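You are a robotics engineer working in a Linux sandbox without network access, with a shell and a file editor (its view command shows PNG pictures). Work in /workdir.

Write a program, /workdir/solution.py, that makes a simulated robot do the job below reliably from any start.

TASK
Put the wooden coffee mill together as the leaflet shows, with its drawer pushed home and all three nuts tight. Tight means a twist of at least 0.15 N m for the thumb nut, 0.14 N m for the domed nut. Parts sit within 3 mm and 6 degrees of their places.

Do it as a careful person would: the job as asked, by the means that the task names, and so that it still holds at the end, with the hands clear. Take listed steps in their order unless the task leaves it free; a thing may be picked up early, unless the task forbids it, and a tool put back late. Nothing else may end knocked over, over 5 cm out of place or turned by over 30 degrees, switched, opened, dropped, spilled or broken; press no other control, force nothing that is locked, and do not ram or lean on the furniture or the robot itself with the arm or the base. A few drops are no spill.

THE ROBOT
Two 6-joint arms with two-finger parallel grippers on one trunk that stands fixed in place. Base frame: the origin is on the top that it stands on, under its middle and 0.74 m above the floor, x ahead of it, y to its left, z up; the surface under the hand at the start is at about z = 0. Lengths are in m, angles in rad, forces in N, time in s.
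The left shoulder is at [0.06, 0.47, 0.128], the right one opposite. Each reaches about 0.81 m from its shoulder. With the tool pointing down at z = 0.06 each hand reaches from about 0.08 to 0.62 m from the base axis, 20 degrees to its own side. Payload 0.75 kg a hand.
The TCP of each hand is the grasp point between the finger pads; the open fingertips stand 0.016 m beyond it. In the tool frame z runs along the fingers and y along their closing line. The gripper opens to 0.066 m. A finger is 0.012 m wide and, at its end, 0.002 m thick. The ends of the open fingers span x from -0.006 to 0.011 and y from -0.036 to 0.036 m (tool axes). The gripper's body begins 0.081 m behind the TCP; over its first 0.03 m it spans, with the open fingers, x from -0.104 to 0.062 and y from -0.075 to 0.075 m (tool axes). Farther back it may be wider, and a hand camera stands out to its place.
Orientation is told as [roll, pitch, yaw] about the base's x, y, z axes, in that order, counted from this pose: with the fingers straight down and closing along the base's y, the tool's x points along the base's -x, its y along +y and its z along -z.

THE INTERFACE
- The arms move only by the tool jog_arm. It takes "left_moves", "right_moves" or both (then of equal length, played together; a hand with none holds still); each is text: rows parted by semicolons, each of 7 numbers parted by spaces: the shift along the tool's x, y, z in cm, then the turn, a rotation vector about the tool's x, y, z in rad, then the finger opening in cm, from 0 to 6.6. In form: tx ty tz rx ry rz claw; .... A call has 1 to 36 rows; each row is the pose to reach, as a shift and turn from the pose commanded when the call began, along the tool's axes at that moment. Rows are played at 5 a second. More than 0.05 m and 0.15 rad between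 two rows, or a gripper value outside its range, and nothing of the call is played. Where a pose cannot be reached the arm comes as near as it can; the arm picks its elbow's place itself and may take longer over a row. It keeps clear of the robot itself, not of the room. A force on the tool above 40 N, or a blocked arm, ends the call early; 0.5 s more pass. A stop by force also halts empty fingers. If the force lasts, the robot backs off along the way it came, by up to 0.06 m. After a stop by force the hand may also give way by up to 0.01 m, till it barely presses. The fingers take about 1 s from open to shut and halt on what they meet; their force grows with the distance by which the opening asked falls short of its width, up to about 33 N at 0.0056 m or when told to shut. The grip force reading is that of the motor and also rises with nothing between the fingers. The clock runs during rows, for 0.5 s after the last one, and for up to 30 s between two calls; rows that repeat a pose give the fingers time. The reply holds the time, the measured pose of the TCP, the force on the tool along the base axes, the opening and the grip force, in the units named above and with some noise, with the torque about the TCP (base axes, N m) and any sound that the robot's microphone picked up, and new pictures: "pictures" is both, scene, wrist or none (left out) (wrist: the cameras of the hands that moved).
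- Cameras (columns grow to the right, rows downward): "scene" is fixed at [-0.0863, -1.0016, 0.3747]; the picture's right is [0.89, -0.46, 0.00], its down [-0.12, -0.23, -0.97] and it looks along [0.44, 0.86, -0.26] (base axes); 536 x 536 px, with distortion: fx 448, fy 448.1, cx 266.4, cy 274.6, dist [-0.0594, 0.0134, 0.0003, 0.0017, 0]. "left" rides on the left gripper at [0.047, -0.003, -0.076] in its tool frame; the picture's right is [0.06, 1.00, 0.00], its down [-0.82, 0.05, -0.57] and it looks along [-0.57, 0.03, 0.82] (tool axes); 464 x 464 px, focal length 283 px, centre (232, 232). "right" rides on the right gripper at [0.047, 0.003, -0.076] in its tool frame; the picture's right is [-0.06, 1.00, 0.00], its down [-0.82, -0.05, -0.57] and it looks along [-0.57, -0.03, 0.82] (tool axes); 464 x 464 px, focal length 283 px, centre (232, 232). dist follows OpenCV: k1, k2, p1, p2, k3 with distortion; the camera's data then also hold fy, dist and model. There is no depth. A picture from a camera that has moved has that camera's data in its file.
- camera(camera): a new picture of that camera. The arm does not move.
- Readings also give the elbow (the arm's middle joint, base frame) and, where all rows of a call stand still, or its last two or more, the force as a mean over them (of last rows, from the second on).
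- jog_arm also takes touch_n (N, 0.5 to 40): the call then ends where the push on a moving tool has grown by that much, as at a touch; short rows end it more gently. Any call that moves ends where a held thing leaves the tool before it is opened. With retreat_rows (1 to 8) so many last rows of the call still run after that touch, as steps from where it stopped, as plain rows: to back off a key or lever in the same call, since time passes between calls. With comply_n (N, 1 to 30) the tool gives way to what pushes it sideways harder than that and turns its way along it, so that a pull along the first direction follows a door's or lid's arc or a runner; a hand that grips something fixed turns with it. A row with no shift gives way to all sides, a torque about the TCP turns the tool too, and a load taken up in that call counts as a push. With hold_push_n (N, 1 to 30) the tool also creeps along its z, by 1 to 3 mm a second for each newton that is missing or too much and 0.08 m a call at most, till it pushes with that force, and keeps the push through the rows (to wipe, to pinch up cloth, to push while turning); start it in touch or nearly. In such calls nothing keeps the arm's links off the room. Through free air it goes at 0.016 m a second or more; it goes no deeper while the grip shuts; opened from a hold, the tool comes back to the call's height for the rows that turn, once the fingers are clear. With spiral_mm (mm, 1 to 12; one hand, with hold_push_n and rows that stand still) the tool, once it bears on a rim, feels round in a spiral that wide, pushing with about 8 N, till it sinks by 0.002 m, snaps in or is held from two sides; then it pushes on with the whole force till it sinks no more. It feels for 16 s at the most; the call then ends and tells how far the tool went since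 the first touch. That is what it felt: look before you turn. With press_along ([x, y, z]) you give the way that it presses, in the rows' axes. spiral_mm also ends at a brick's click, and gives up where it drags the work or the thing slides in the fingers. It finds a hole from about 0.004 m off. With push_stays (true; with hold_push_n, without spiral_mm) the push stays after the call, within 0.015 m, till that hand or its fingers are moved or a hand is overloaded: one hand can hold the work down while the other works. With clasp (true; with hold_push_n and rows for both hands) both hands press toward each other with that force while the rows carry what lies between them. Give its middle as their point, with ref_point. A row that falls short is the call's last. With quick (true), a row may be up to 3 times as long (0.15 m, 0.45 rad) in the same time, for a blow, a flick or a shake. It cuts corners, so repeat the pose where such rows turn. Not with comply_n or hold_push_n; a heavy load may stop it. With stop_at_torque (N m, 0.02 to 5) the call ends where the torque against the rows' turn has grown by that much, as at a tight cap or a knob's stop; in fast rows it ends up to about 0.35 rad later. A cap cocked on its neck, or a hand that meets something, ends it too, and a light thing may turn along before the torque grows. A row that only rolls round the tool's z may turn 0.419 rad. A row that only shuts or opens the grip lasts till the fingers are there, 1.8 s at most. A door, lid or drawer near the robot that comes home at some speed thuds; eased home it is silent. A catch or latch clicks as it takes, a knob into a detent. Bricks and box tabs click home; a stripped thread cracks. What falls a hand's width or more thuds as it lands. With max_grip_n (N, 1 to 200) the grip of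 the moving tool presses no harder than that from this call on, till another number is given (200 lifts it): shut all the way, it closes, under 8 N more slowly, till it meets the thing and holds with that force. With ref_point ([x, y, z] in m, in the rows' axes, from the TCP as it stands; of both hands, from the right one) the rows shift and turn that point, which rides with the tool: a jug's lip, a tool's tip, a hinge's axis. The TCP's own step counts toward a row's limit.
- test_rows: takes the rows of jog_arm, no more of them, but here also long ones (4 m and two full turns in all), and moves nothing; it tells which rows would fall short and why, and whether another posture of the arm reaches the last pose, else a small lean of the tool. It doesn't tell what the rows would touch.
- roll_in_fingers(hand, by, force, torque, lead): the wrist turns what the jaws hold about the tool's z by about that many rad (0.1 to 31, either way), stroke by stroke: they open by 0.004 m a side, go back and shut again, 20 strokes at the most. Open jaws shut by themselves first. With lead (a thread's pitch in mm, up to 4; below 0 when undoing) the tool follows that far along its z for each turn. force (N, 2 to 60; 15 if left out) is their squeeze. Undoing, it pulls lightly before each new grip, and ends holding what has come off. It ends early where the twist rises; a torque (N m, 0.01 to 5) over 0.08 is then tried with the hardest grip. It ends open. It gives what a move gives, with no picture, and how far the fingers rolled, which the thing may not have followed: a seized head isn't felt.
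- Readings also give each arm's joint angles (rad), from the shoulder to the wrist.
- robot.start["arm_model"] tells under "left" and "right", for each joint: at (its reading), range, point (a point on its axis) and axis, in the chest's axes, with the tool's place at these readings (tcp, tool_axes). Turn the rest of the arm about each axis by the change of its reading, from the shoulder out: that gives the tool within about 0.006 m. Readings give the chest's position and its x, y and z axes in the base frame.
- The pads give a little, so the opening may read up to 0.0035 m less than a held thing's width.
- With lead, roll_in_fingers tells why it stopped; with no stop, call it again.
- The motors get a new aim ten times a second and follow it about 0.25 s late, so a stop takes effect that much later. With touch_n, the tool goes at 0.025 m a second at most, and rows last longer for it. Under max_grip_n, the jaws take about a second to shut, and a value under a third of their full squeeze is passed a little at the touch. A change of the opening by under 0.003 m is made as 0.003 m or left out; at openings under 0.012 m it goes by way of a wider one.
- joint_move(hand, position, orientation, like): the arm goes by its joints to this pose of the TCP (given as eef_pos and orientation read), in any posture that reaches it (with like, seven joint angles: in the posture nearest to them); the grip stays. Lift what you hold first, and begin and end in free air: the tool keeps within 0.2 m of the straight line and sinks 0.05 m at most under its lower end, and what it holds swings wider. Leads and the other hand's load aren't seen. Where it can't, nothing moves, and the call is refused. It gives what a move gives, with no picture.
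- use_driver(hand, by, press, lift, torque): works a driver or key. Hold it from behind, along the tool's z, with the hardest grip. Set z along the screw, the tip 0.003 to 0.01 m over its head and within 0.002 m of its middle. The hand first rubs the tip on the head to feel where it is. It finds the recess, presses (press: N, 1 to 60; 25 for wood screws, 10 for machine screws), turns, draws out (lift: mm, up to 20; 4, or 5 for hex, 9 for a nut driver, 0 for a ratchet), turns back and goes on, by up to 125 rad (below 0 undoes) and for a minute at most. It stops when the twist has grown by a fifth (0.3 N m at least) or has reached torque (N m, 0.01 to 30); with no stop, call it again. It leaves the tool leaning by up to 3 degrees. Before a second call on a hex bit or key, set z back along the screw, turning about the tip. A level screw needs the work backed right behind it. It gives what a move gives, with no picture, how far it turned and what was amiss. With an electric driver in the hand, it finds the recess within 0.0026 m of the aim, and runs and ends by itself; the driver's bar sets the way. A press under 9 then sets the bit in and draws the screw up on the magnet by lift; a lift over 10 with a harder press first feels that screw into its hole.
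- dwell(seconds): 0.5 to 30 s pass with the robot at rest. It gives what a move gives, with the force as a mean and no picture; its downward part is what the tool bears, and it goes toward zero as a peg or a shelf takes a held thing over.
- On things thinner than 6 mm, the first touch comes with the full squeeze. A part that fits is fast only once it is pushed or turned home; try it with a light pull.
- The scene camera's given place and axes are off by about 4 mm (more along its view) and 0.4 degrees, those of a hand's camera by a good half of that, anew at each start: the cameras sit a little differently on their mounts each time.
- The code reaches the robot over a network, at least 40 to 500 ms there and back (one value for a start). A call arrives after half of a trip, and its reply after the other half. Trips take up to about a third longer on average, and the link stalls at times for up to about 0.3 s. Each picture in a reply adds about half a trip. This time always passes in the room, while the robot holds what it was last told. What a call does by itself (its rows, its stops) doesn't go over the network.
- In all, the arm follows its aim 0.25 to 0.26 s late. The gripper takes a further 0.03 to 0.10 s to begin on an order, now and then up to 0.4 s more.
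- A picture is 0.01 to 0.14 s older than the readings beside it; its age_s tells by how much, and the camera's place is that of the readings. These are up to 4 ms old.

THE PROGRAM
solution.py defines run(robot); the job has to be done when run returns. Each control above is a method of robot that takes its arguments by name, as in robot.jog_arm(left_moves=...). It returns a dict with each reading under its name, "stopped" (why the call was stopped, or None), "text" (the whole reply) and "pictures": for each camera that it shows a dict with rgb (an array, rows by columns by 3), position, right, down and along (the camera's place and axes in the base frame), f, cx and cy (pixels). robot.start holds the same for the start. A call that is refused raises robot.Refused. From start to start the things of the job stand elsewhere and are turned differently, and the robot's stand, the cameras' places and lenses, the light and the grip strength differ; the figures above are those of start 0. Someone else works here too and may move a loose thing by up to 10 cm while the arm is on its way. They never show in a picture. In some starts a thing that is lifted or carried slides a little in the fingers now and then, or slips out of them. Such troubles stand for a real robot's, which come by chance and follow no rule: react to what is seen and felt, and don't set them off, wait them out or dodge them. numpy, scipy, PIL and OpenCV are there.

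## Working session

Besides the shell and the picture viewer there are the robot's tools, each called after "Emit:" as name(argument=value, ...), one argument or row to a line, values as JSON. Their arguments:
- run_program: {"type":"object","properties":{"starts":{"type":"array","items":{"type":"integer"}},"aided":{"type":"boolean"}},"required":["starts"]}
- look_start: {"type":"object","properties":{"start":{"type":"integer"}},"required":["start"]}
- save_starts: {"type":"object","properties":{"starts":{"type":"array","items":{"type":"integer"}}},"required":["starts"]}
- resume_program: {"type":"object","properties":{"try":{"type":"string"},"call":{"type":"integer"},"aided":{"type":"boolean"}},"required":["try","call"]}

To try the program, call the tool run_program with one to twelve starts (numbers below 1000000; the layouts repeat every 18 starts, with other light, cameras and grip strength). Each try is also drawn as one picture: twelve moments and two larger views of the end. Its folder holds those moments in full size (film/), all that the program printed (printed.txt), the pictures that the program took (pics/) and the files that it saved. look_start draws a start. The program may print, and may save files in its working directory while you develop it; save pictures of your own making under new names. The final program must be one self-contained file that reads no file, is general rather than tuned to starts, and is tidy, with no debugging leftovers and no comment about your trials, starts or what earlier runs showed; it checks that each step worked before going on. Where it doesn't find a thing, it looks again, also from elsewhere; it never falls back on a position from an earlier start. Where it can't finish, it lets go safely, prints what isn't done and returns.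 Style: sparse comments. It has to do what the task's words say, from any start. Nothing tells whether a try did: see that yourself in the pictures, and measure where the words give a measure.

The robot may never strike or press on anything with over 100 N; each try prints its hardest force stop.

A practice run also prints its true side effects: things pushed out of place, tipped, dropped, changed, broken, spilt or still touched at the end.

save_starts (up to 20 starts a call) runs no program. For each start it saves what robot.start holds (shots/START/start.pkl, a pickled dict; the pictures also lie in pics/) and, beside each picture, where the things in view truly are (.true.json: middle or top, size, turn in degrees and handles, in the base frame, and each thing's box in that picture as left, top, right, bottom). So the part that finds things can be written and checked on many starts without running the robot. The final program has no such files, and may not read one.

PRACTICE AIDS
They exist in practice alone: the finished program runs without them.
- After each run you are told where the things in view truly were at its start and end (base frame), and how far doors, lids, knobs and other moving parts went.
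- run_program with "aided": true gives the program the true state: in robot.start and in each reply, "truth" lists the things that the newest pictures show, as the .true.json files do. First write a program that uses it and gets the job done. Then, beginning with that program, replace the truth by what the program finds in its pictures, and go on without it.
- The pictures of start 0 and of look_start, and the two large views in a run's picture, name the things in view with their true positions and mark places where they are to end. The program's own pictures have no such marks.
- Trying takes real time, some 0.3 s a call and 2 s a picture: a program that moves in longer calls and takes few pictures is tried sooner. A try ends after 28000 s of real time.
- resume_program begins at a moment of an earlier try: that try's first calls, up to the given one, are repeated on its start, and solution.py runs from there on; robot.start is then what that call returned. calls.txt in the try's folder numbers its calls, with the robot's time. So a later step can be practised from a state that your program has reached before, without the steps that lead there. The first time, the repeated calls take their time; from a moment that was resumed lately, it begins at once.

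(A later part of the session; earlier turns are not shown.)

```bash
cd /workdir; ./q 039
```

```text
## 039_start37
   off off
[95] jog_arm NOTE heard: thud
DROP drawer row 10 of 19 [0.217 0.075 0.116]
Trouble with the drawer: dropped.
   grounds drawer [-129 -87 31] 2/0
[105] inspect drawer 3 0.20/0.22 851.0 tilt 90 [163. 18. 53.]
[113] scan drawer [0.2074 0.135 ] 0.58 0.58 0.47 0.45 0.37
[119] inspect drawer 3 0.58/0.58 1157.0 tilt 0 [218. 103. 32.]
   grounds drawer [-129 -87 31] 2/0
   load0.54 in out42.6 out0.4 |154 ring
[166] jog_arm NOTE heard: thud
DROP burr ring row 5 of 22 [0.403 0.29 0.143]
Trouble with the burr ring: dropped.
   burr ring [-371 10 27] 24/0
[176] inspect burr ring 3 0.28/0.30 666.0 tilt 125 [405. 282. 26.]
[184] scan burr ring [0.3982 0.2655] 0.67 0.50 0.40 0.40 0.39
[190] inspect burr ring 3 0.66/0.66 857.0 tilt 0 [401. 291. 27.]
   burr ring [-371 10 27] 24/0
   |190 ring |190 ring s-0.4 |220 shaft
[232] jog_arm NOTE heard: thud
DROP burr shaft row 7 of 10 [0.276 0.042 0.118]
Trouble with the burr shaft: dropped.
   burr shaft [-82 -70 10] 28/97
[242] inspect burr shaft 3 0.33/0.36 209.0 tilt 96 [245. -83. 105.]
[250] scan burr shaft [0.3102 0.1012] 0.57 0.46 0.45 0.45 0.43
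[256] inspect burr shaft 3 0.55/0.57 453.0 tilt 96 [221. 50. 10.]
   burr shaft [-79 -69 10] 28/97
[256] turn over burr shaft cost 1.28 width 0.0112 tilts [96. 95.] leans [39. 35.] [0.3259 0.2019 0.0261]
   slid
[282] inspect burr shaft 3 0.58/0.60 417.0 tilt 96 [372. 247. 20.]
   burr shaft [-319 -1 20] 250/97
   |282 shaft |282 shaft refind0.54 s0.1 |315 hopper refind0.10
Trouble with the hopper: the hopper is not where it was.
   brass hopper [-208 7 27] 25/0
[327] inspect hopper 3 0.23/0.25 814.0 tilt 66 [300. 133. 41.]
[335] scan hopper [0.2613 0.1345] 0.57 0.53 0.41 0.40 0.40
[341] inspect hopper 3 0.63/0.64 1575.0 tilt 0 [338. 140. 26.]
   brass hopper [-208 7 27] 25/0
   |341 hopper |341 hopper slid
DROP hopper row 5 of 11 [0.318 0.064 0.129]
Trouble with the hopper: dropped.
   brass hopper [-123 -2 24] 19/18
[364] inspect hopper 3 0.28/0.30 1096.0 tilt 180 [308. 55. 16.]
[372] scan hopper [0.3132 0.0779] 0.38 0.36 0.34 0.32 0.32
[378] inspect hopper 3 0.29/0.56 1274.0 tilt 17 [299. 65. 24.]
   brass hopper [-123 -2 24] 19/18
   |378 hopper |378 hopper slid s-1.1 |410 bridge
[424] jog_arm NOTE heard: thud
DROP bridge row 9 of 16 [ 0.366 -0.186 0.16 ]
Trouble with the bridge: dropped.
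   shaft bridge [ 98 170 13] 12/9
[434] inspect bridge 3 0.40/0.42 429.0 tilt 0 [299. -72. 98.]
[442] scan bridge [ 0.3582 -0.221 ] 0.70 0.70 0.60 0.53 0.51
[448] inspect bridge 3 0.58/0.76 711.0 tilt 9 [ 376. -206. 13.]
   shaft bridge [ 98 170 13] 12/9
   |448 bridge |448 bridge s-0.3 |483 thumb
[497] jog_arm NOTE heard: thud
DROP thumb nut row 12 of 13 [ 0.242 -0.08 0.178]
Trouble with the thumb nut: dropped.
   thumb nut [205 23 12] 32/42; thumb nut2 [243 99 16] 23/0
[507] inspect thumb nut 3 0.45/0.45 188.0 tilt 90 [ 225. -107. 106.]
[515] scan thumb nut [ 0.249 -0.1671] 0.66 0.48 0.47 0.47 0.46
[521] inspect thumb nut 3 0.34/0.74 252.0 tilt 0 [ 257. -312. 16.]
   thumb nut [205 23 12] 32/42; thumb nut2 [243 99 16] 23/0
   |521 thumb |521 thumb s5.8 rd-1.1 .1! .22! |602 thumb refind0.04
Trouble with the thumb nut: the thumb nut is not where it was.
   thumb nut [204 22 12] 32/42; thumb nut2 [-50 1 147] -13/0
[614] inspect thumb nut 3 0.26/0.27 226.0 tilt 90 [ 213. -277. 11.]
[622] scan thumb nut [ 0.2518 -0.3096] 0.55 0.49 0.45 0.44 0.44
[628] inspect thumb nut 3 0.35/0.44 125.0 tilt 105 [ 339. -279. 14.]
[634] inspect thumb nut 3 0.47/0.69 265.0 tilt 137 [ 199. -249. 11.]
   thumb nut [204 22 12] 32/42; thumb nut2 [-50 1 147] -13/0
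[634] turn over thumb nut cost 2.43 width 0.022 tilts [137. 75.] leans [15. 55.] [ 0.2868 -0.3089 0.0204]
DROP thumb nut row 12 of 19 [ 0.272 -0.331 0.078]
Trouble with the thumb nut: dropped.
   thumb nut [264 112 21] 8/90; thumb nut2 [-50 1 147] -13/0
[657] inspect thumb nut 3 0.75/0.75 263.0 tilt 90 [ 260. -339. 21.]
   thumb nut [264 112 21] 8/90; thumb nut2 [-50 1 147] -13/0
[657] turn over thumb nut cost 1.52 width 0.012 tilts [90. 70.] leans [ 0. 20.] [ 0.2933 -0.3344 0.0201]
[684] inspect thumb nut 3 0.74/0.74 239.0 tilt 90 [ 293. -324. 21.]
   thumb nut [238 137 21] -66/90; thumb nut2 [-50 1 147] -13/0
[684] turn over thumb nut cost 0.94 width 0.022 tilts [90. 35.] leans [10. 45.] [ 0.2755 -0.3268 0.0159]
[707] inspect thumb nut 3 0.76/0.76 277.0 tilt 0 [ 278. -325. 16.]
   thumb nut [245 123 16] 216/180; thumb nut2 [-50 1 147] -13/0
   |707 thumb |707 thumb |722 thumb s0.6 rd-22.0 .1 rd-44.8 .1 rd-67.6 .1
Trouble with the thumb nut: the thumb nut does not come tight.
   thumb nut [ 50 2 147] 273/180; thumb nut2 [-50 1 147] -13/0
[879] scan thumb nut [ 0.2573 -0.2113] 0.50 0.47 0.47 0.46 0.44
[885] inspect thumb nut 3 0.33/0.68 174.0 tilt 6 [ 248. -372. 17.]
   thumb nut [ 50 2 147] 273/180; thumb nut2 [-50 1 147] -13/0
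   |885 thumb |885 thumb refind0.52 refind0.52 s9.2 rd-22.0 .1 rd-44.7 .1 rd-67.5 .1
Trouble with the thumb nut: the thumb nut does not come tight.
   thumb nut [ 51 0 147] 65/180; thumb nut2 [-50 1 147] -13/0
Traceback (most recent call last):
<run_path>.Trouble: the thumb nut is not done
   grip 33.4 END box [0.246, -0.054] -112/0; thumb nut [ 51 0 147] 65/180; thumb nut2 [-50 1 147] -13/0
```

```bash
cd /workdir; grep -n "refind thumb\|inspect thumb\|load 0" runs/039_start37/out.txt | sed 's/  */ /g' | awk -F'[][]' '$2>480 && $2<725' | sed 's/\[[- 0-9.]*\] *</</; s/\[[- 0-9.]*\] *</</' | cut -c1-90
```

```text
195:[485] refind thumb nut 0.77 <92 v157>
196:[487] refind thumb nut 0.80 <93 v158>
198:[496] load 0.73/0.73 123 <94 v159>
205:[507] inspect thumb nut 3 0.45/0.45 188.0 tilt 90 <97 v161>
207:[521] inspect thumb nut 3 0.34/0.74 252.0 tilt 0 <98 v168>
211:[523] refind thumb nut 0.79 <99 v171>
212:[525] refind thumb nut 0.79 <100 v172>
214:[533] load 0.76/0.77 124 <101 v173>
215:[535] load 0.77/0.79 122 <102 v174>
217:[537] load 0.79/0.80 124 <104 v175>
235:[604] refind thumb nut 0.04 <111 v180>
239:[614] inspect thumb nut 3 0.26/0.27 226.0 tilt 90 <113 v182>
241:[628] inspect thumb nut 3 0.35/0.44 125.0 tilt 105 <114 v189>
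242:[634] inspect thumb nut 3 0.47/0.69 265.0 tilt 137 <115 v192>
245:[636] refind thumb nut 0.72 <116 v195>
246:[638] refind thumb nut 0.74 <117 v196>
248:[646] load 0.80/0.81 101 <118 v197>
253:[657] inspect thumb nut 3 0.75/0.75 263.0 tilt 90 <120 v199>
256:[659] refind thumb nut 0.73 <121 v202>
257:[661] refind thumb nut 0.68 <122 v203>
259:[669] load 0.87/0.88 31 <123 v204>
260:[684] inspect thumb nut 3 0.74/0.74 239.0 tilt 90 <124 v205>
263:[686] refind thumb nut 0.84 <125 v208>
264:[688] refind thumb nut 0.85 <126 v209>
266:[695] load 0.87/0.87 101 <127 v210>
267:[707] inspect thumb nut 3 0.76/0.76 277.0 tilt 0 <128 v211>
271:[709] refind thumb nut 0.77 <129 v214>
272:[711] refind thumb nut 0.81 <130 v215>
274:[720] load 0.77/0.77 124 <131 v216>
275:[722] load 0.83/0.83 123 <132 v217>
278:[724] load 0.82/0.82 123 <134 v218>
```

```bash
cd /workdir; ls; wc -l dev/*.py | tail -40; cat b f q s o
```

```text
b
dev
f
o
pics
q
runs
s
shots
solution.py
start0
v
    16 dev/m2.py
    12 dev/m3.py
     5 dev/m4.py
     8 dev/m5.py
     3 dev/m6.py
    22 dev/m7.py
    18 dev/mont.py
    10 dev/off.py
    13 dev/p1.py
    22 dev/p2.py
   291 dev/parts.py
    15 dev/parts0.py
   222 dev/parts_v2.py
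   223 dev/parts_v3.py
    10 dev/r1.py
    15 dev/t1.py
    26 dev/t10.py
    16 dev/t11.py
    17 dev/t2.py
    22 dev/t3.py
     7 dev/t4.py
    35 dev/t5.py
    11 dev/t6.py
    44 dev/t7.py
    21 dev/t8.py
    21 dev/t9.py
    97 dev/tools.py
     9 dev/tools2.py
    12 dev/u1.py
     4 dev/u2.py
    20 dev/u3.py
   286 dev/vis.py
   285 dev/vis_v3.py
     5 dev/w1.py
    19 dev/w2.py
    14 dev/w3.py
     5 dev/w4.py
     5 dev/w5.py
    11 dev/x1.py
  6697 total
#!/bin/bash
# b MAIN [RUN STATE]
cd /workdir; for f in geo vis parts kin arm cell job dbg $1; do cat dev/$f.py; done > solution.py
if [ -n "$2" ]; then python3 - "$2" "$3" <<'P'
import pickle,glob,sys,base64,zlib
f=sorted(glob.glob(f'/workdir/runs/{sys.argv[1]}*/log.pkl'))[-1]; s=pickle.load(open(f,'rb'))['states'][sys.argv[2]]
open('/workdir/solution.py','a').write('RESUME=%r\n'%base64.b64encode(zlib.compress(s)).decode()); print(f,'call',pickle.loads(s)['call'])
P
fi
python3 dev/check.py
#!/usr/bin/env python3
# builds the final file
import re,subprocess
src=''.join(open(f'/workdir/dev/{f}.py').read() for f in 'geo vis parts kin arm cell job fin'.split())
src=re.sub(r'(?m)^ *(note|tell)\(.*\n','',src)
src=re.sub(r'\n{4,}','\n\n\n',src).rstrip()+'\n'
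open('/workdir/solution.py','w').write(src); subprocess.run(['python3','/workdir/dev/check.py'])
#!/usr/bin/env python3
# q RUN: short digest
import glob,sys,re
for f in sorted(glob.glob(f'/workdir/runs/{sys.argv[1]}*/out.txt')):
    print('##',f.split('/')[-2]); row=[]
    L=[re.sub(r' +',' ',re.sub(r' *<\d+ v\d+>','',l.strip())) for l in open(f)]
    def out(s):
        global row
        if row: print('  ',' '.join(row)); row=[]
        if s: print(s[:210])
    for l in L:
        m=re.match(r'\[(\d+)\] (\S+) ?(.*)',l); w=m.group(3).split() if m else []; k=m.group(2) if m else ''
        if l.startswith('TRUTH'):
            if prev=='inspect' or prev=='Trouble': out('   '+re.sub(r'TRUTH |mill box.*?(; |$)','',l))
        elif k=='plan': row.append('|%s %s'%(m.group(1),w[0][:6] if w[0]!='burr' else w[1]))
        elif k=='sunk': row.append('s'+w[1])
        elif k=='wiggle': row.append('w'+w[-1])
        elif k=='closed': F=w[-1]
        elif k=='run': row.append('rd'+w[-1])
        elif k=='stroke': row.append('%s%s'%(w[0][1:],'!' if w[1]=='True' else ''))
        elif k=='bear': row.append('B')
        elif k=='in': row.append('in')
        elif k=='drawer' and w[0]=='out': row.append('out'+w[1])
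        elif k=='crank': row.append('crank'+w[1])
        elif k=='load':
            a,b=map(float,w[0].split('/'))
            if b>a+0.05: row.append('slid')
            if max(a,b)<0.55: row.append('load%.2f'%max(a,b))
        elif k=='seated': 
            sc=float(next(x for x in w if re.match(r'0\.\d\d',x)))
            if sc<0.55: row.append('seated%.2f'%sc)
        elif k=='box':
            if w[0]=='off': row.append('off'+''.join(w[1:]).replace('.',' ')[:0])
            elif float(w[0])<0.55: row.append('box'+w[0])
        elif k=='refind':
            sc=float(next(x for x in w if re.match(r'-?0\.\d\d',x)))
            if sc<0.55: row.append('refind%.2f'%sc)
        elif k in('inspect','scan','turn'): out(l)
        elif k in('survey','cal','fingers','key','drawer','find') or 'torque grew' in l or l.startswith(('== STATE','File','^','~','raise','try:','job.','self.','return','arm.')): pass
        else: out(l)
        prev=k or l.split(' ')[0]
    out('')
    T=[l for l in L if l.startswith('TRUTH')]
    print('   grip',F,'END',re.sub(r'grounds |burr |brass |shaft b|notched |mill |TRUTH ','',T[-1]) if T else '')
#!/usr/bin/env python3
# s RUN [scale] items: N = shown overlay (cropped), fN = shown overlay (full), vN = plain view
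exec(open('/workdir/dev/tools2.py').read())
d=load(sys.argv[1]); ims=[]; scale=1; cols=4; gain=1
labels=[]
for a in sys.argv[2:]:
    if a[0]=='x': scale=int(a[1:]); continue
    if a[0]=='c': cols=int(a[1:]); continue
    if a[0]=='g': gain=float(a[1:]); continue
    labels.append(a)
    if a[0]=='v':
        a=a[1:].split(':'); im=np.clip(d['views'][int(a[0])]['rgb'][::-1,::-1]*float(gain),0,255).astype(np.uint8)
        if len(a)>1: x0,y0,x1,y1=map(int,a[1].split(',')); im=im[y0:y1,x0:x1]
        ims.append(cv2.resize(im,None,fx=scale,fy=scale,interpolation=cv2.INTER_CUBIC)); continue
    i,items,T,tag=d['shown'][int(a.lstrip('f'))]; v=mk(d,i); v.T=T
    ims.append(draw(v,[(globals()[n].shape,X) for n,X in items],scale,None if a[0]=='f' else 'auto',gain=gain,pad=15))
sheet(ims,cols=cols,labels=labels)
#!/bin/bash
for f in /workdir/runs/$1*/out.txt; do echo "## $f"; sed 's/ *<[0-9]* v[0-9]*>//; s/  */ /g' $f | grep -v '^\[[0-9]*\] \(box 0\.[6-9]\|refind.* 0\.[5-9][0-9] \|fingers\)\|== STATE\|^ File\|^ [~^ ]*$' ; done
```

```bash
cd /workdir; cat dev/job.py
```

```text
WIND = 2.85
ATTEMPTS = 4
TORQUES = (0.22, 0.22, 0.22, 0.2, 0.2, 0.18)
MOUTH = shift(0, -0.133, 0.010)


class NoGrasp(Trouble):
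    """A part cannot be taken to its place as it lies."""


def heading(T):
    return yaw_of(T @ pose(DOWN))


def way_out(part, T):
    """The way by which the hand at T comes and goes: straight up, or along its fingers from a part that lies aslant."""
    return UP if tilt_of(part.T) < 0.1 else -T[:3, 2]


def over_ground(distances, points):
    """The least of the hand points' distances, with more to spare far from the pads."""
    return (distances - 0.05 * np.linalg.norm(points - PADS[:3, 3], axis=1)).min()


class Job(Sight):
    """The steps of the leaflet."""
    way_back = None

    def strain(self, arm, T):
        return wrap(heading(T) - arm.bearing(T[:3, 3])) ** 2

    def spare(self, arm, T, opening, lift, skip):
        """Room round the hand at T, or -1 if it cannot get there from above."""
        q = arm.reach(shift(z=lift) @ T)
        if q is None or arm.reach(T, q) is None:
            return -1
        return self.room(apply(T, hand_points(opening)), skip)

    def leeway(self, arm, part, G, opening):
        """Room round the hand as it takes a part; where that has strayed, the ground and the way in count too."""
        T = part.T @ G
        if not part.astray:
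            return self.spare(arm, T, opening, 0.04, [part])
        points, before = hand_points(opening), shift(*0.04 * way_out(part, T)) @ T
        room = over_ground(self.ground(apply(T, points)), points) if T[2, 2] < -0.4 else -1
        if room <= 0 or any(q is None or q[4] < 0.3 for q in (arm.reach(T), arm.reach(before))):
            return -1
        return min(room, self.spare(arm, T, opening, 0.04, [part]), self.room(apply(before, hand_points(OPEN)), [part]))

    def burden(self, arm, room, T):
        """What speaks against a pose that leaves the hand so much room and takes it as far as T."""
        if room <= 0:
            return np.inf
        return 300 * max(0, 0.004 - room) + 40 * max(0, arm.stretch(arm.reach(T)) - 0.575)

    def plan(self, arm, part):
        """The grasp and the seat that suit the arm and leave it room at both ends; a part in the hand keeps its grasp."""
        known, lift = {}, part.entries[0] + 0.02

        def once(T, rise, room):
            key = (T.round(4) + 0.0).tobytes()
            if key not in known:
                known[key] = self.burden(arm, room(), shift(z=rise) @ T)
            return known[key]

        key = spin(wrap(yaw_of(inv(self.box.T) @ self.shaft.T), np.pi / 2) if part.keyed else 0)
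        options = [(2 * cost + 0.15 * self.strain(arm, part.T @ G) + 0.5 * self.strain(arm, self.box.T @ seat @ key @ G), G, seat @ key)
                   for G, cost in ([(inv(arm.load[1]), 0)] if arm.load else part.grasps()) for seat in part.seats()]
        choice = np.inf, None, None
        for cost, G, seat in sorted(options, key=lambda o: o[0]):
            T = self.box.T @ seat @ G
            if cost < choice[0] and not arm.load:
                cost += once(part.T @ G, 0.04, lambda: self.leeway(arm, part, G, part.width + part.gap))
            if cost < choice[0]:
                cost += once(T, lift, lambda: self.spare(arm, T, part.width + 0.008, lift, [part]))
            if cost < choice[0]:
                choice = cost, G, seat
        if choice[1] is None:
            raise NoGrasp('there is no way to take the %s to its place' % part.name)
        note('plan', part.name, 'cost %.2f' % choice[0], 'yaw', np.degrees([heading(part.T @ choice[1]), heading(self.box.T @ choice[2] @ choice[1])]).round(), 'lean', np.degrees(tilt_of(choice[1] @ pose(DOWN))).round())
        return choice[1:]

    def close_on(self, arm, goal, width, gap, up=UP):
        """Come down round something that wide and shut the fingers on it."""
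        def height():
            return (arm.T - goal)[:3, 3] @ up

        arm.opening = min(width + gap, OPEN)
        arm.settle(shift(*0.016 * up) @ goal, 0.0006, back=0.008 * up)
        arm.go_on(shift(*0.005 * up) @ goal, 0.0015, learn=0.7)
        arm.go_on(goal)
        if height() > 0.0015:
            arm.go_on(shift(*-0.002 * up) @ goal)
        arm.relax(-0.4)
        if height() > 0.004:
            raise Trouble('the %s fingers met something' % arm.name)
        arm.grip(0)
        note('closed', (difference(arm.T, goal) * 1000).round(1)[:3], 'width', arm.width, arm.reply[arm.name + '_gripper_force'])
        if not max(width - 0.004, 0.0004) < arm.width < width + 0.004:
            arm.grip(min(width + gap, OPEN))
            arm.move(shift(*0.03 * up) @ arm.T, 0.005)
            raise Trouble('the %s fingers missed their hold' % arm.name)

    def pick(self, arm, part, G, width):
        up, arm.opening = way_out(part, part.T @ G), OPEN
        part.T = self.sight_part(self.look_from(arm, shift(*0.04 * up) @ part.T @ G), part)
        arm.opening = np.clip(width + part.gap, 0.03, OPEN)
        arm.move(shift(*0.022 * up) @ part.T @ G, 0.008, hold=2)
        if norm(difference(self.sight_part(arm.look(), part), part.T)[:2]) > 0.003:
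            raise Trouble('the %s has moved' % part.name)
        self.close_on(arm, part.T @ G, width, part.gap, up)
        grip = inv(arm.T) @ part.T
        grip[1, 3] = inv(G)[1, 3]
        arm.load, arm.grasped, part.origin = (part, grip), [grip], apply(part.T, part.middle)
        arm.move(shift(z=0.03) @ arm.T, 0.006)
        self.sight_load(arm, arm.look())

    def set_down(self, arm, T, gap=0.008):
        goal = T @ inv(arm.load[1])
        self.travel(arm, shift(z=0.03) @ goal)
        arm.settle(shift(z=0.016) @ goal, 0.0006)
        arm.go_on(shift(z=0.005) @ goal, 0.0015, learn=0.7)
        arm.go_on(goal)
        self.release(arm, gap)

    def release(self, arm, gap=0.008):
        part, grip = arm.load
        part.T, arm.load = arm.T @ grip, None
        arm.opening = min(arm.width + 0.001 + gap, OPEN)
        arm.relax(0)
        arm.move(shift(*0.025 * way_out(part, arm.T)) @ arm.T, 0.005)

    def turnings(self, arm, part):
        """Ways to take a part as it lies and to leave it on a flat top, as (cost, hold, width, posture), the best first."""
        slants = [tool_pose((0, 0, 0), 0, lean) @ pose(rotation((roll, 0, 0)))
                  for lean in np.radians(np.arange(-55, 61, 5)) for roll in np.radians([0, 20, -20, 40, -40])]
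        slants = [U for U in slants if U[2, 2] < -0.49]
        ups = np.array([U[2, :3] for U in slants])
        holds = [(G @ shift(z=-back), width, 60 * back) for G, width in part.holds for back in (0, 0.003)]
        lowest, options = {}, []
        for G, width, cost in holds + [(G, part.width, 0.0) for G, _ in part.grasps()]:
            T = part.T @ G
            if T[2, 2] > -0.49 or abs(T[2, 1]) > (0.45 if width > 0.003 else 0.9):
                continue
            if width not in lowest:
                points = hand_points(min(width + 0.016, OPEN))
                lowest[width] = np.array([over_ground(points @ up, points) for up in ups]) - 0.001
            foot = (apply(inv(G), part.shape.points) @ ups.T).min(0)
            costs = (np.abs(np.arccos(np.clip(ups @ G[2, :3], -1, 1)) - part.goal) + 100 * np.maximum(foot - lowest[width], 0)
                     + 0.3 * np.arccos(-ups[:, 2]) + 0.5 * np.abs(ups[:, 1]))
            k = costs.argmin()
            cost += costs[k] + 0.3 * np.arccos(-T[2, 2]) + abs(T[2, 1]) + 0.04 * self.strain(arm, T)
            options.append((cost, G, width, shift(z=-min(foot[k], lowest[width][k])) @ slants[k] @ inv(G)))
        return sorted(options, key=lambda o: o[0])

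    def turn_over(self, arm, part):
        """Move a part that cannot be mounted from where it lies to a free spot, and leave it as upright as may be."""
        choice = np.inf, None, None, None
        for cost, G, width, posture in self.turnings(arm, part):
            if cost < choice[0]:
                room = self.leeway(arm, part, G, min(width + part.gap, OPEN))
                cost += 0.3 * self.burden(arm, room, shift(z=0.04) @ part.T @ G)
            if cost < choice[0]:
                choice = cost, G, width, posture
        _, G, width, posture = choice
        if G is None:
            raise Trouble('the %s lies where the fingers cannot take it' % part.name)
        spot = self.free_spot(arm, part, posture, G, min(width + 0.016, OPEN))
        note('turn over', part.name, 'cost %.2f' % choice[0], 'width', width, 'tilts', np.degrees([tilt_of(part.T), tilt_of(spot)]).round(), 'leans', np.degrees([tilt_of(X @ G @ pose(DOWN)) for X in (part.T, spot)]).round(), spot[:3, 3])
        self.pick(arm, part, G, width)
        self.set_down(arm, spot, 0.016)

    def free_spot(self, arm, part, posture, G, opening):
        """Where on its board a part may be put down in that posture; one that stays lying is laid across the arm."""
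        def cost(T):
            along = T[:2, 2] @ spin(arm.bearing(T[:, 3]))[:2, 0]
            return 8 * norm((T - board.T)[:2, 3]) + 0.5 * self.strain(arm, T @ G) + part.goal * abs(along)

        board, grid = self.boards[arm.name], np.arange(-0.1, 0.11, 0.02)
        posture = shift(*-apply(posture, part.middle)[:2]) @ posture
        spots = [] if board.T is None else [board.T @ spin(yaw, (x, y, BOARD)) @ posture for x in grid for y in grid for yaw in YAWS]
        spots.sort(key=cost)
        for margin in (0.025, 0.01):
            for T in spots:
                local = apply(inv(board.T) @ T, part.points)
                if ((np.abs(local[:, :2]) > board.solids[0][3:5] - margin).any() or self.room(apply(T, part.points), [part]) < margin
                        or any(distance(local, s).min() < margin for s in board.solids[1:])):
                    continue
                hand = apply(inv(board.T) @ T @ G, hand_points(opening))
                if (all(distance(hand, s).min() > 0.005 for s in board.solids[1:])
                        and self.spare(arm, T @ G, opening, 0.04, [part]) > 0.008 and arm.reach(T @ G)[4] > 0.35):
                    return T
        raise Trouble('there is no free spot for the %s' % part.name)

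    def retrieve(self, arm, part):
        """Find a part that has strayed, and turn it over until it can be taken to its place."""
        for _ in range(4):
            self.find(arm, part)
            tell(NAMES[part.name], 'mill box')
            part.mounted = part.engaged(inv(self.box.T @ part.seat) @ part.T)
            if part.mounted or self.takeable(arm, part):
                return
            self.turn_over(arm, part)
        raise Trouble('the %s does not come upright' % part.name)

    def takeable(self, arm, part):
        if part is self.drawer:
            return any(self.leeway(arm, part, G, 0.02) > 0.002 for G, _ in part.grasps())
        try:
            return bool(self.plan(arm, part))
        except NoGrasp:
            return False

    def slide_box(self, goal):
        """Hold the box's top between its bore and its edge, and slide it to goal."""
        for _ in range(3):
            miss = difference(self.box.T, goal)
            note('box off', (miss * 1000).round(1)[[0, 1, 5]])
            if norm(miss[:2]) < 0.005 and abs(miss[5]) < 0.06:
                return
            options = [(max(self.strain(arm, B @ G) for B in (self.box.T, goal)) + (arm is self.right), arm, G)
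                       for arm in self.arms.values() for G, _ in self.box.grasps()
                       if min(self.spare(arm, B @ G, 0.058, 0.04, [self.box, self.drawer]) for B in (self.box.T, goal)) > 0.008]
            if not options:
                raise Trouble('neither hand can move the box')
            _, arm, G = min(options, key=lambda o: o[0])
            self.park(self.left if arm is self.right else self.right)
            arm.opening = OPEN
            B = self.sight_box(self.look_from(arm, shift(z=0.04) @ self.box.T @ G))
            self.close_on(arm, B @ G, self.box.width, self.box.gap)
            hold = inv(self.box.T) @ arm.T
            arm.move(goal @ hold, 0.004)
            arm.opening = 0.056
            arm.relax(0)
            self.move_box(arm.T @ inv(hold))
            arm.move(shift(z=0.04) @ arm.T, 0.008)
            self.sight_box(arm.look())

    def box_poses(self):
        """Poses of the box that suit both hands, the nearest to where it was found first."""
        moves = [(x, y, turn) for x in np.arange(-0.03, 0.09, 0.014) for y in np.arange(-0.108, 0.07, 0.012)
                 for turn in np.radians([0, -10, -20, 10, 20])]
        moves.sort(key=lambda m: np.hypot(*m[:2]) / 0.02 + abs(m[2]) / 0.25)
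        poses = (moved(self.home, np.array([x, y, 0, 0, 0, turn])) for x, y, turn in moves)
        return (B for B in poses if self.workable(B, 0.01))

    def workable(self, B, margin=0.0):
        """Whether the left hand reaches the middle of a box at B, and the right hand its far post."""
        middle, post = B[:2, 3] - self.left.chain.shoulder[:2], (apply(B, (-0.05, 0, 0)) - self.right.chain.shoulder)[:2]
        return norm(middle) < 0.592 - margin and norm(post) < 0.525 - margin

    def pusher(self, B, x, out, gap):
        """The tool pose with the shut fingers gap short of the drawer's front; it leans back to pass under the top."""
        lean = np.interp(out, (0, 0.045), (0.4, 0.2))
        return B @ shift(y=-out - gap) @ Drawer.seat @ pinch(np.copysign(25, x), 12 * lean - 53, 25, np.pi / 2, lean)

    def drawer_grasp(self, B, margin):
        """A grasp that takes the drawer into a box at B, or None."""
        arm, skip = self.left, [self.drawer, self.box]
        if self.room(apply(B @ MOUTH, self.drawer.points), skip) < margin:
            return None
        for G, _ in self.drawer.grasps():
            poses = [B @ MOUTH @ G] + [self.pusher(B, G[0, 3], out, 0.008) for out in (0.045, 0)]
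            if (all(self.spare(arm, T, 0.02, 0.05, skip) > margin + 0.006 for T in poses)
                    and self.leeway(arm, self.drawer, G, 0.02) > 0.002):
                return G
        return None

    def fit_drawer(self):
        arm, drawer = self.left, self.drawer
        poses = (B for B in self.box_poses() if self.drawer_grasp(B, 0.014) is not None)
        while (G := self.drawer_grasp(self.box.T, 0.007)) is None or not self.workable(self.box.T):
            goal = next(poses, None)
            if goal is None:
                raise Trouble('there is no room in front of the box for the drawer')
            self.slide_box(goal)
        note('drawer grasp', G[:3, 3], np.degrees(tilt_of(G @ pose(DOWN))))
        self.park(self.right)
        arm.opening = OPEN
        B = self.sight_box(self.look_from(arm, shift(z=0.02) @ self.box.T @ MOUTH @ G))
        watched = self.sight_box(self.right.look())
        drawer.side = G[0, 3]
        self.pick(arm, drawer, G, drawer.width)

        def at(x, y, z=0.0):
            return B @ shift(x, y - 0.063, 0.010 + z) @ inv(arm.load[1])

        self.travel(arm, at(0, -0.070, 0.04))
< truncated lines 289-327 >
...=0.04) @ self.pusher(self.box.T, x, out, 0.008 + max(0, 0.03 - out))))
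            tell('drawer', 'mill box')
            if out < 0.0012:
                return
            arm.grip(0)
            arm.move(self.pusher(self.box.T, x, out, 0.008), 0.006)
            arm.move(self.pusher(self.box.T, x, 0, -0.004), 0.002)
            arm.move(shift(z=0.01) @ self.pusher(self.box.T, x, 0, 0.015), 0.006)
            out, self.drawer.T = 0, self.box.T @ Drawer.seat
        raise Trouble('the drawer does not go home')

    def overlook(self, arm, T):
        """A clear pose over T, drawn back until the camera has the near edge of the box's top in view."""
        for rise in np.arange(0, 0.1, 0.01):
            camera = shift(z=rise) @ T @ arm.mount
            ray = camera[:3, :3] @ (0, -0.8, 1)
            near = camera[:3, 3] + ray * (0.095 - camera[2, 3]) / ray[2]
            ahead = spin(heading(T))[:3, 0]
            back = shift(*-ahead * max(0, (near - self.box.T[:3, 3]) @ ahead + 0.095)) @ shift(z=rise) @ T
            if self.clear(arm, arm.reach(back)):
                return back
        return T

    def sink(self, arm, goal, height, lowest):
        """Lower the tool from height over goal until it is held up; tells how high it then is."""
        while True:
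            before = arm.T[2, 3]
            height -= 0.005
            arm.go_on(shift(z=height) @ goal)
            reached = arm.T[2, 3] - goal[2, 3]
            if reached < lowest or reached - height > 0.008 and before - arm.T[2, 3] < 0.001 or reached - height > 0.014:
                note('sunk to %.1f' % (reached * 1000), (difference(arm.T, goal) * 1000).round(1)[[0, 1, 3, 4, 5]])
                return reached

    def place(self, arm, part, seat):
        """Lower the part in the hand on to its seat, or on to its thread."""
        def goal(height=0.0):
            return shift(z=height) @ B @ seat @ inv(arm.load[1])

        B, top, height = self.box.T, part.entries[0] + 0.02, part.entries[-1] + 0.004
        for attempt in range(6):
            view = self.look_from(arm, self.overlook(arm, goal(top)))
            self.sight_load(arm, view)
            B = self.sight_box(view)
            if self.spare(arm, goal(), arm.width, top, [part]) <= (0 if part.keyed else 0.003):
                seat = self.plan(arm, part)[1]
            over = self.route(arm, goal(top), 0.02)
            arm.follow(over + arm.line(goal(height + 0.01), 0.008, over[-1])[1:], learn=0)
            view = arm.look()
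            self.sight_load(arm, view)
            B = self.sight_box(view, B) @ spin(2.2 * attempt) @ shift(0.0008 * (attempt > 1)) @ spin(-2.2 * attempt)
            arm.settle(goal(height))
            reached = self.sink(arm, goal(), height, part.thread - 0.003)
            for turn in (0.3, -0.6, 0.9, -1.2, 1.45) if part.keyed else ():
                if 0.005 < reached < part.entries[0] - 0.005:
                    arm.roll(turn, 0.06)
                    seat = seat @ spin(-turn)
                    reached = arm.T[2, 3] - goal()[2, 3]
                    note('wiggle', turn, 'reached %.1f' % (reached * 1000))
                    if reached < part.entries[0] - 0.014:
                        arm.goal = arm.line(goal(reached))[-1]
                        reached = self.sink(arm, goal(), reached, -0.003)
                        break
            if reached < part.thread + 0.0035:
                return
            arm.relax(0)
            arm.move(shift(z=top - reached) @ arm.T, 0.006)
        raise Trouble('the %s does not go on' % part.name)

    def seated(self, view, part):
        """Whether the view shows the part at its seat."""
        B = self.sight_box(view)
        T = B @ part.seat @ spin(yaw_of(inv(B) @ part.T))
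        droop = 6 if part is self.crank else 1
        found = fit([view], part.shape, T, freedom(T, (0.7, 0.7, 2.5), (1, droop, 4 if part.period else 0)), self.around(T, [part]), (8, 6, 4, 2.5))
        note('seated', part.name, '%.2f' % found.score, found.count, (difference(found.T, T) * 1000).round(1), show=(view, [(part.shape, found.T)] + self.around(T, [part])))
        if found.score < 0.35 or not part.seated(inv(B @ part.seat) @ found.T):
            return False
        part.T = self.box.T @ part.seat @ spin(yaw_of(inv(B) @ found.T))
        return True

    def centre_on(self, arm, nut, depth=0.0, wind=-WIND):
        """Put the open fingers round a nut on its thread, depth from the middle of the last joint."""
        arm.opening = nut.width + 0.018
        arm.roll(wind - arm.q[5])
        centre = apply(self.sight_box(arm.look()) @ nut.seat, (0, 0, 0.019))
        arm.settle(tool_pose(centre, heading(arm.T)) @ shift(-depth), 0.0006, 0.001)
        arm.relax(0)

    def shut_on(self, arm, nut):
        arm.grip(0)
        if abs(arm.width - nut.width + 0.0015) > 0.0015:
            note('bad hold', arm.width)
            return False
        return True

    def run_down(self, arm, nut):
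        """Turn a nut, stroke by stroke, until it is felt to seat."""
        self.centre_on(arm, nut)
        for _ in range(4 + int(max(nut.to_turn, 0) / (2 * WIND))):
            if not self.shut_on(arm, nut):
                self.centre_on(arm, nut)
                continue
            start = arm.q[5]
            quick = np.clip(nut.to_turn - 1, 0, WIND - start)
            free = (quick < 0.1 or arm.roll(quick, 0.25, stop_at_torque=0.1))
            free = free and (WIND - arm.q[5] < 0.1 or arm.roll(WIND - arm.q[5], 0.08, stop_at_torque=0.1))
            nut.to_turn -= arm.q[5] - start
            arm.grip(nut.width + 0.009)
            if not free:
                break
            arm.roll(-WIND - arm.q[5])
        note('run down, left %.1f' % nut.to_turn)

    def stroke(self, arm, torque):
        """A short turn; tells whether the wrist felt that torque."""
        felt = not arm.roll(0.42, 0.06, stop_at_torque=torque) and 'torque' in str(arm.reply['stopped'])
        note('stroke', torque, felt, arm.width, arm.twist, arm.reply['right_ft_force'][2], 'q6 %.2f' % (arm.q[5] + WIND), *[t['yaw'] for n, t in truth(SPY[0].last).items() if 'nut' in n and t['centre'][2] > 0.1])
        return felt

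    def tighten(self, arm, nut, torque):
        """Twist a seated nut, held in the middle of the pads."""
        self.centre_on(arm, nut, 0.003)
        felt = self.shut_on(arm, nut) and self.stroke(arm, torque)
        arm.grip(nut.width + 0.009)
        return felt

    def bear_down(self, arm, nut):
        """Twist a nut on which the grip alone slips, with the fingertips pressed on its shoulder."""
        shoulder = apply(self.sight_box(arm.look()) @ nut.seat, (0, 0, nut.shoulder + 0.0157))
        arm.move(shift(z=shoulder[2] + 0.01 - arm.T[2, 3]) @ arm.T, 0.005)
        arm.roll(-WIND - arm.q[5])
        goal = tool_pose(shoulder, heading(arm.T)) @ shift(-0.004)
        arm.grip(nut.span or nut.width + 0.009)
        arm.settle(shift(z=0.0025) @ goal, 0.0005, 0.001)
        arm.grip(nut.span)
        arm.go_on(shift(z=-0.014) @ goal, 0.003)
        note('bear', (difference(arm.T, goal) * 1000).round(1)[:3])
        felt = self.stroke(arm, 0.2)
        arm.relax(0)
        arm.move(shift(z=0.006) @ goal, 0.004)
        arm.grip(nut.width + 0.018)
        return felt

    def start_thread(self, arm, nut):
        arm.relax(0.5)
        start, nut.to_turn = arm.q[5], 2 * np.pi * nut.thread / nut.pitch
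        arm.roll(WIND - start, 0.25, stop_at_torque=0.1)
        nut.to_turn -= arm.q[5] - start
        nut.T, arm.load = self.box.T @ nut.seat, None
        arm.grip(nut.width + 0.018)
        arm.relax(0)

    def screw_on(self, arm, nut):
        above = apply(self.box.T @ nut.seat, (0, 0, 0.045))
        nut.to_turn = max(nut.to_turn, 2 * np.pi * (inv(self.box.T @ nut.seat) @ nut.T)[2, 3] / nut.pitch)
        nut.T = self.box.T @ nut.seat
        if norm(arm.T[:2, 3] - above[:2]) > 0.005:
            arm.opening = nut.width + 0.018
            self.travel(arm, tool_pose(above, arm.bearing(above)))
        for _ in range(3):
            self.run_down(arm, nut)
            tell(NAMES[nut.name], 'crank', 'mill box')
            nut.tight = self.tighten(arm, nut, 0.1) and (any(self.tighten(arm, nut, torque) for torque in TORQUES)
                                                         or any(self.bear_down(arm, nut) for _ in range(5))
                                                         or self.tighten(arm, nut, 0.12))
            if nut.tight:
                arm.move(shift(z=0.025) @ arm.T, 0.005)
                return
        nut.mounted = False
        raise Trouble('the %s does not come tight' % nut.name)

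    def bar_crank(self):
        """Hold the shut left fingers level in the way of the crank's knob."""
        arm, centre = self.left, self.box.T[:3, 3]
        plane = shift(*centre) @ spin(arm.bearing(centre))
        goal = plane @ tool_pose((-0.084, 0, 0.178), 0, 1.3)
        arm.opening = 0
        # The wrist is straightened in the plane of the arm, where it cannot flip.
        way = [plane @ tool_pose((-0.2, 0, 0.22), 0, 0.2), goal @ shift(z=-0.06)]
        for T in way:
            self.travel(arm, T)
        self.way_back = way[::-1]
        arm.move(goal, 0.01)

    def unbar_crank(self):
        if self.way_back:
            self.left.move(self.way_back[0], 0.01)
            self.travel(self.left, self.way_back[1])
        self.way_back = None

    def turn_crank(self, nut):
        """Turn the crank, by its nut, to where the leaflet shows it."""
        arm, crank = self.right, self.crank
        for _ in range(4):
            arm.opening = OPEN
            centre = self.box.T[:3, 3] + (0, 0, 0.16)
            view = self.look_at(arm, centre, arm.bearing(centre), 0.75, 0.22)
            if view is None:
                break
            seat = self.sight_box(view) @ crank.seat
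            found = best(fit([view], crank.shape, T, freedom(T, (0.7, 0.7, 0.7), (0.5, 2, 4)), self.around(T, [crank]), (8, 4, 2.5))
                         for _, T in search([view], crank.shape, seat, 0.002, crank.turns(0.07)))
            angle = yaw_of(inv(seat) @ found.T)
            note('crank at %.0f' % np.degrees(angle), '%.2f' % found.score, found.count, show=(view, [(crank.shape, found.T)]))
            tell('crank')
            crank.T = self.box.T @ crank.seat @ spin(angle)
            if found.score < FOUND:
                break
            if abs(angle) < 0.05:
                return
            angle = (angle + 0.7) % (2 * np.pi) - 0.7
            above = tool_pose(apply(self.box.T @ nut.seat, (0, 0, 0.045)), arm.bearing(centre))
            arm.opening = nut.width + 0.018
            self.travel(arm, above)
            self.centre_on(arm, nut, wind=-angle / 2)
            if self.shut_on(arm, nut):
                arm.roll(angle, 0.12, stop_at_torque=0.12)
                crank.T = self.box.T @ crank.seat
            arm.grip(nut.width + 0.018)
            arm.move(shift(z=0.025) @ arm.T, 0.005)
        raise Trouble('the crank is not where the leaflet shows it')

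    def sight_key(self, arm):
        """How the square on the shaft is turned."""
        arm.opening = OPEN
        top = self.box.T[:3, 3] + (0, 0, 0.15)
        view = self.look_at(arm, top, arm.bearing(top), 0.6, 0.16)
        if view:
            seat = self.sight_box(view) @ Shaft.seat
            found = best(fit([view], Shaft.mark, seat @ spin(turn), freedom(seat, (0.7, 0.7, 0.5), (0, 0, 6)),
                             self.around(seat, [self.shaft]), (4, 2.5)) for turn in self.shaft.turns(np.radians(10)))
            note('key %.0f' % np.degrees(wrap(yaw_of(inv(seat) @ found.T), np.pi / 2)), '%.2f' % found.score, found.count, show=(view, [(Shaft.shape, found.T)]))
            tell('burr shaft')
            if found.score > FOUND:
                self.shaft.T = self.box.T @ Shaft.seat @ spin(yaw_of(inv(seat) @ found.T))

    def mount(self, arm, part):
        if part.keyed:
            self.sight_key(arm)
        G, seat = self.plan(arm, part)
        self.pick(arm, part, G, part.width)
        self.place(arm, part, seat)
        if part.thread:
            self.start_thread(arm, part)
        else:
            self.release(arm)
        part.mounted = True

    def check(self, arm, part):
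        """See that a part sits in its place, from a second side if need be."""
        arm.grip(OPEN)
        seated = self.seated(arm.look(), part)
        tell(NAMES[part.name], 'mill box')
        target = apply(self.box.T @ part.seat, part.middle)
        if not seated and not any(self.seated(view, part) for view in self.close_views(arm, target, 0.18)):
            part.mounted = part.tight = False
            raise Trouble('the %s does not sit in its place' % part.name)

    def step(self, arm, part):
        """One step of the leaflet, taken up from wherever it has got to."""
        if part is self.drawer:
            if not part.mounted:
                self.fit_drawer()
            self.push_drawer()
            if not self.workable(self.box.T, -0.003):
                self.slide_box(next(self.box_poses()))
            return
        self.park(self.left if arm is self.right else self.right)
        if isinstance(part, DomedNut) and not part.tight:
            self.bar_crank()
        if not part.mounted:
            self.mount(arm, part)
        if part.thread and not part.tight:
            self.screw_on(arm, part)
        self.check(arm, part)
        if isinstance(part, DomedNut):
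            self.unbar_crank()
            self.park(self.left)
            self.turn_crank(part)

    def let_go(self, arm):
        """Put down what the hand holds and draw it back."""
        if arm is self.left:
            self.unbar_crank()
        if arm.load:
            arm.move(shift(z=0.03) @ arm.T, 0.006)
            self.set_down(arm, arm.load[0].T)
        arm.grip(min(max(arm.opening, arm.width + 0.008), OPEN))

    def complete(self, part):
        arm = self.arms[part.hand]
        for attempt in range(ATTEMPTS):
            try:
                if attempt:
                    for hand in self.arms.values():
                        self.let_go(hand)
                    self.park(self.left if arm is self.right else self.right)
                    arm.opening = OPEN
                    self.find_box(arm)
                if not part.mounted and (attempt or part.T is None):
                    self.retrieve(arm, part)
                return self.step(arm, part)
            except Trouble as trouble:
                print('Trouble with the %s: %s.' % (part.name, trouble))
                tell(NAMES[part.name], 'mill box')
        for hand in self.arms.values():
            self.let_go(hand)
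        raise Trouble('the %s is not done' % part.name)

    def prepare(self):
        self.park(self.left)
        for arm in (self.right, self.left):
            self.calibrate(arm)
            self.survey(arm)
            self.park(arm)
        self.home = self.box.T
```

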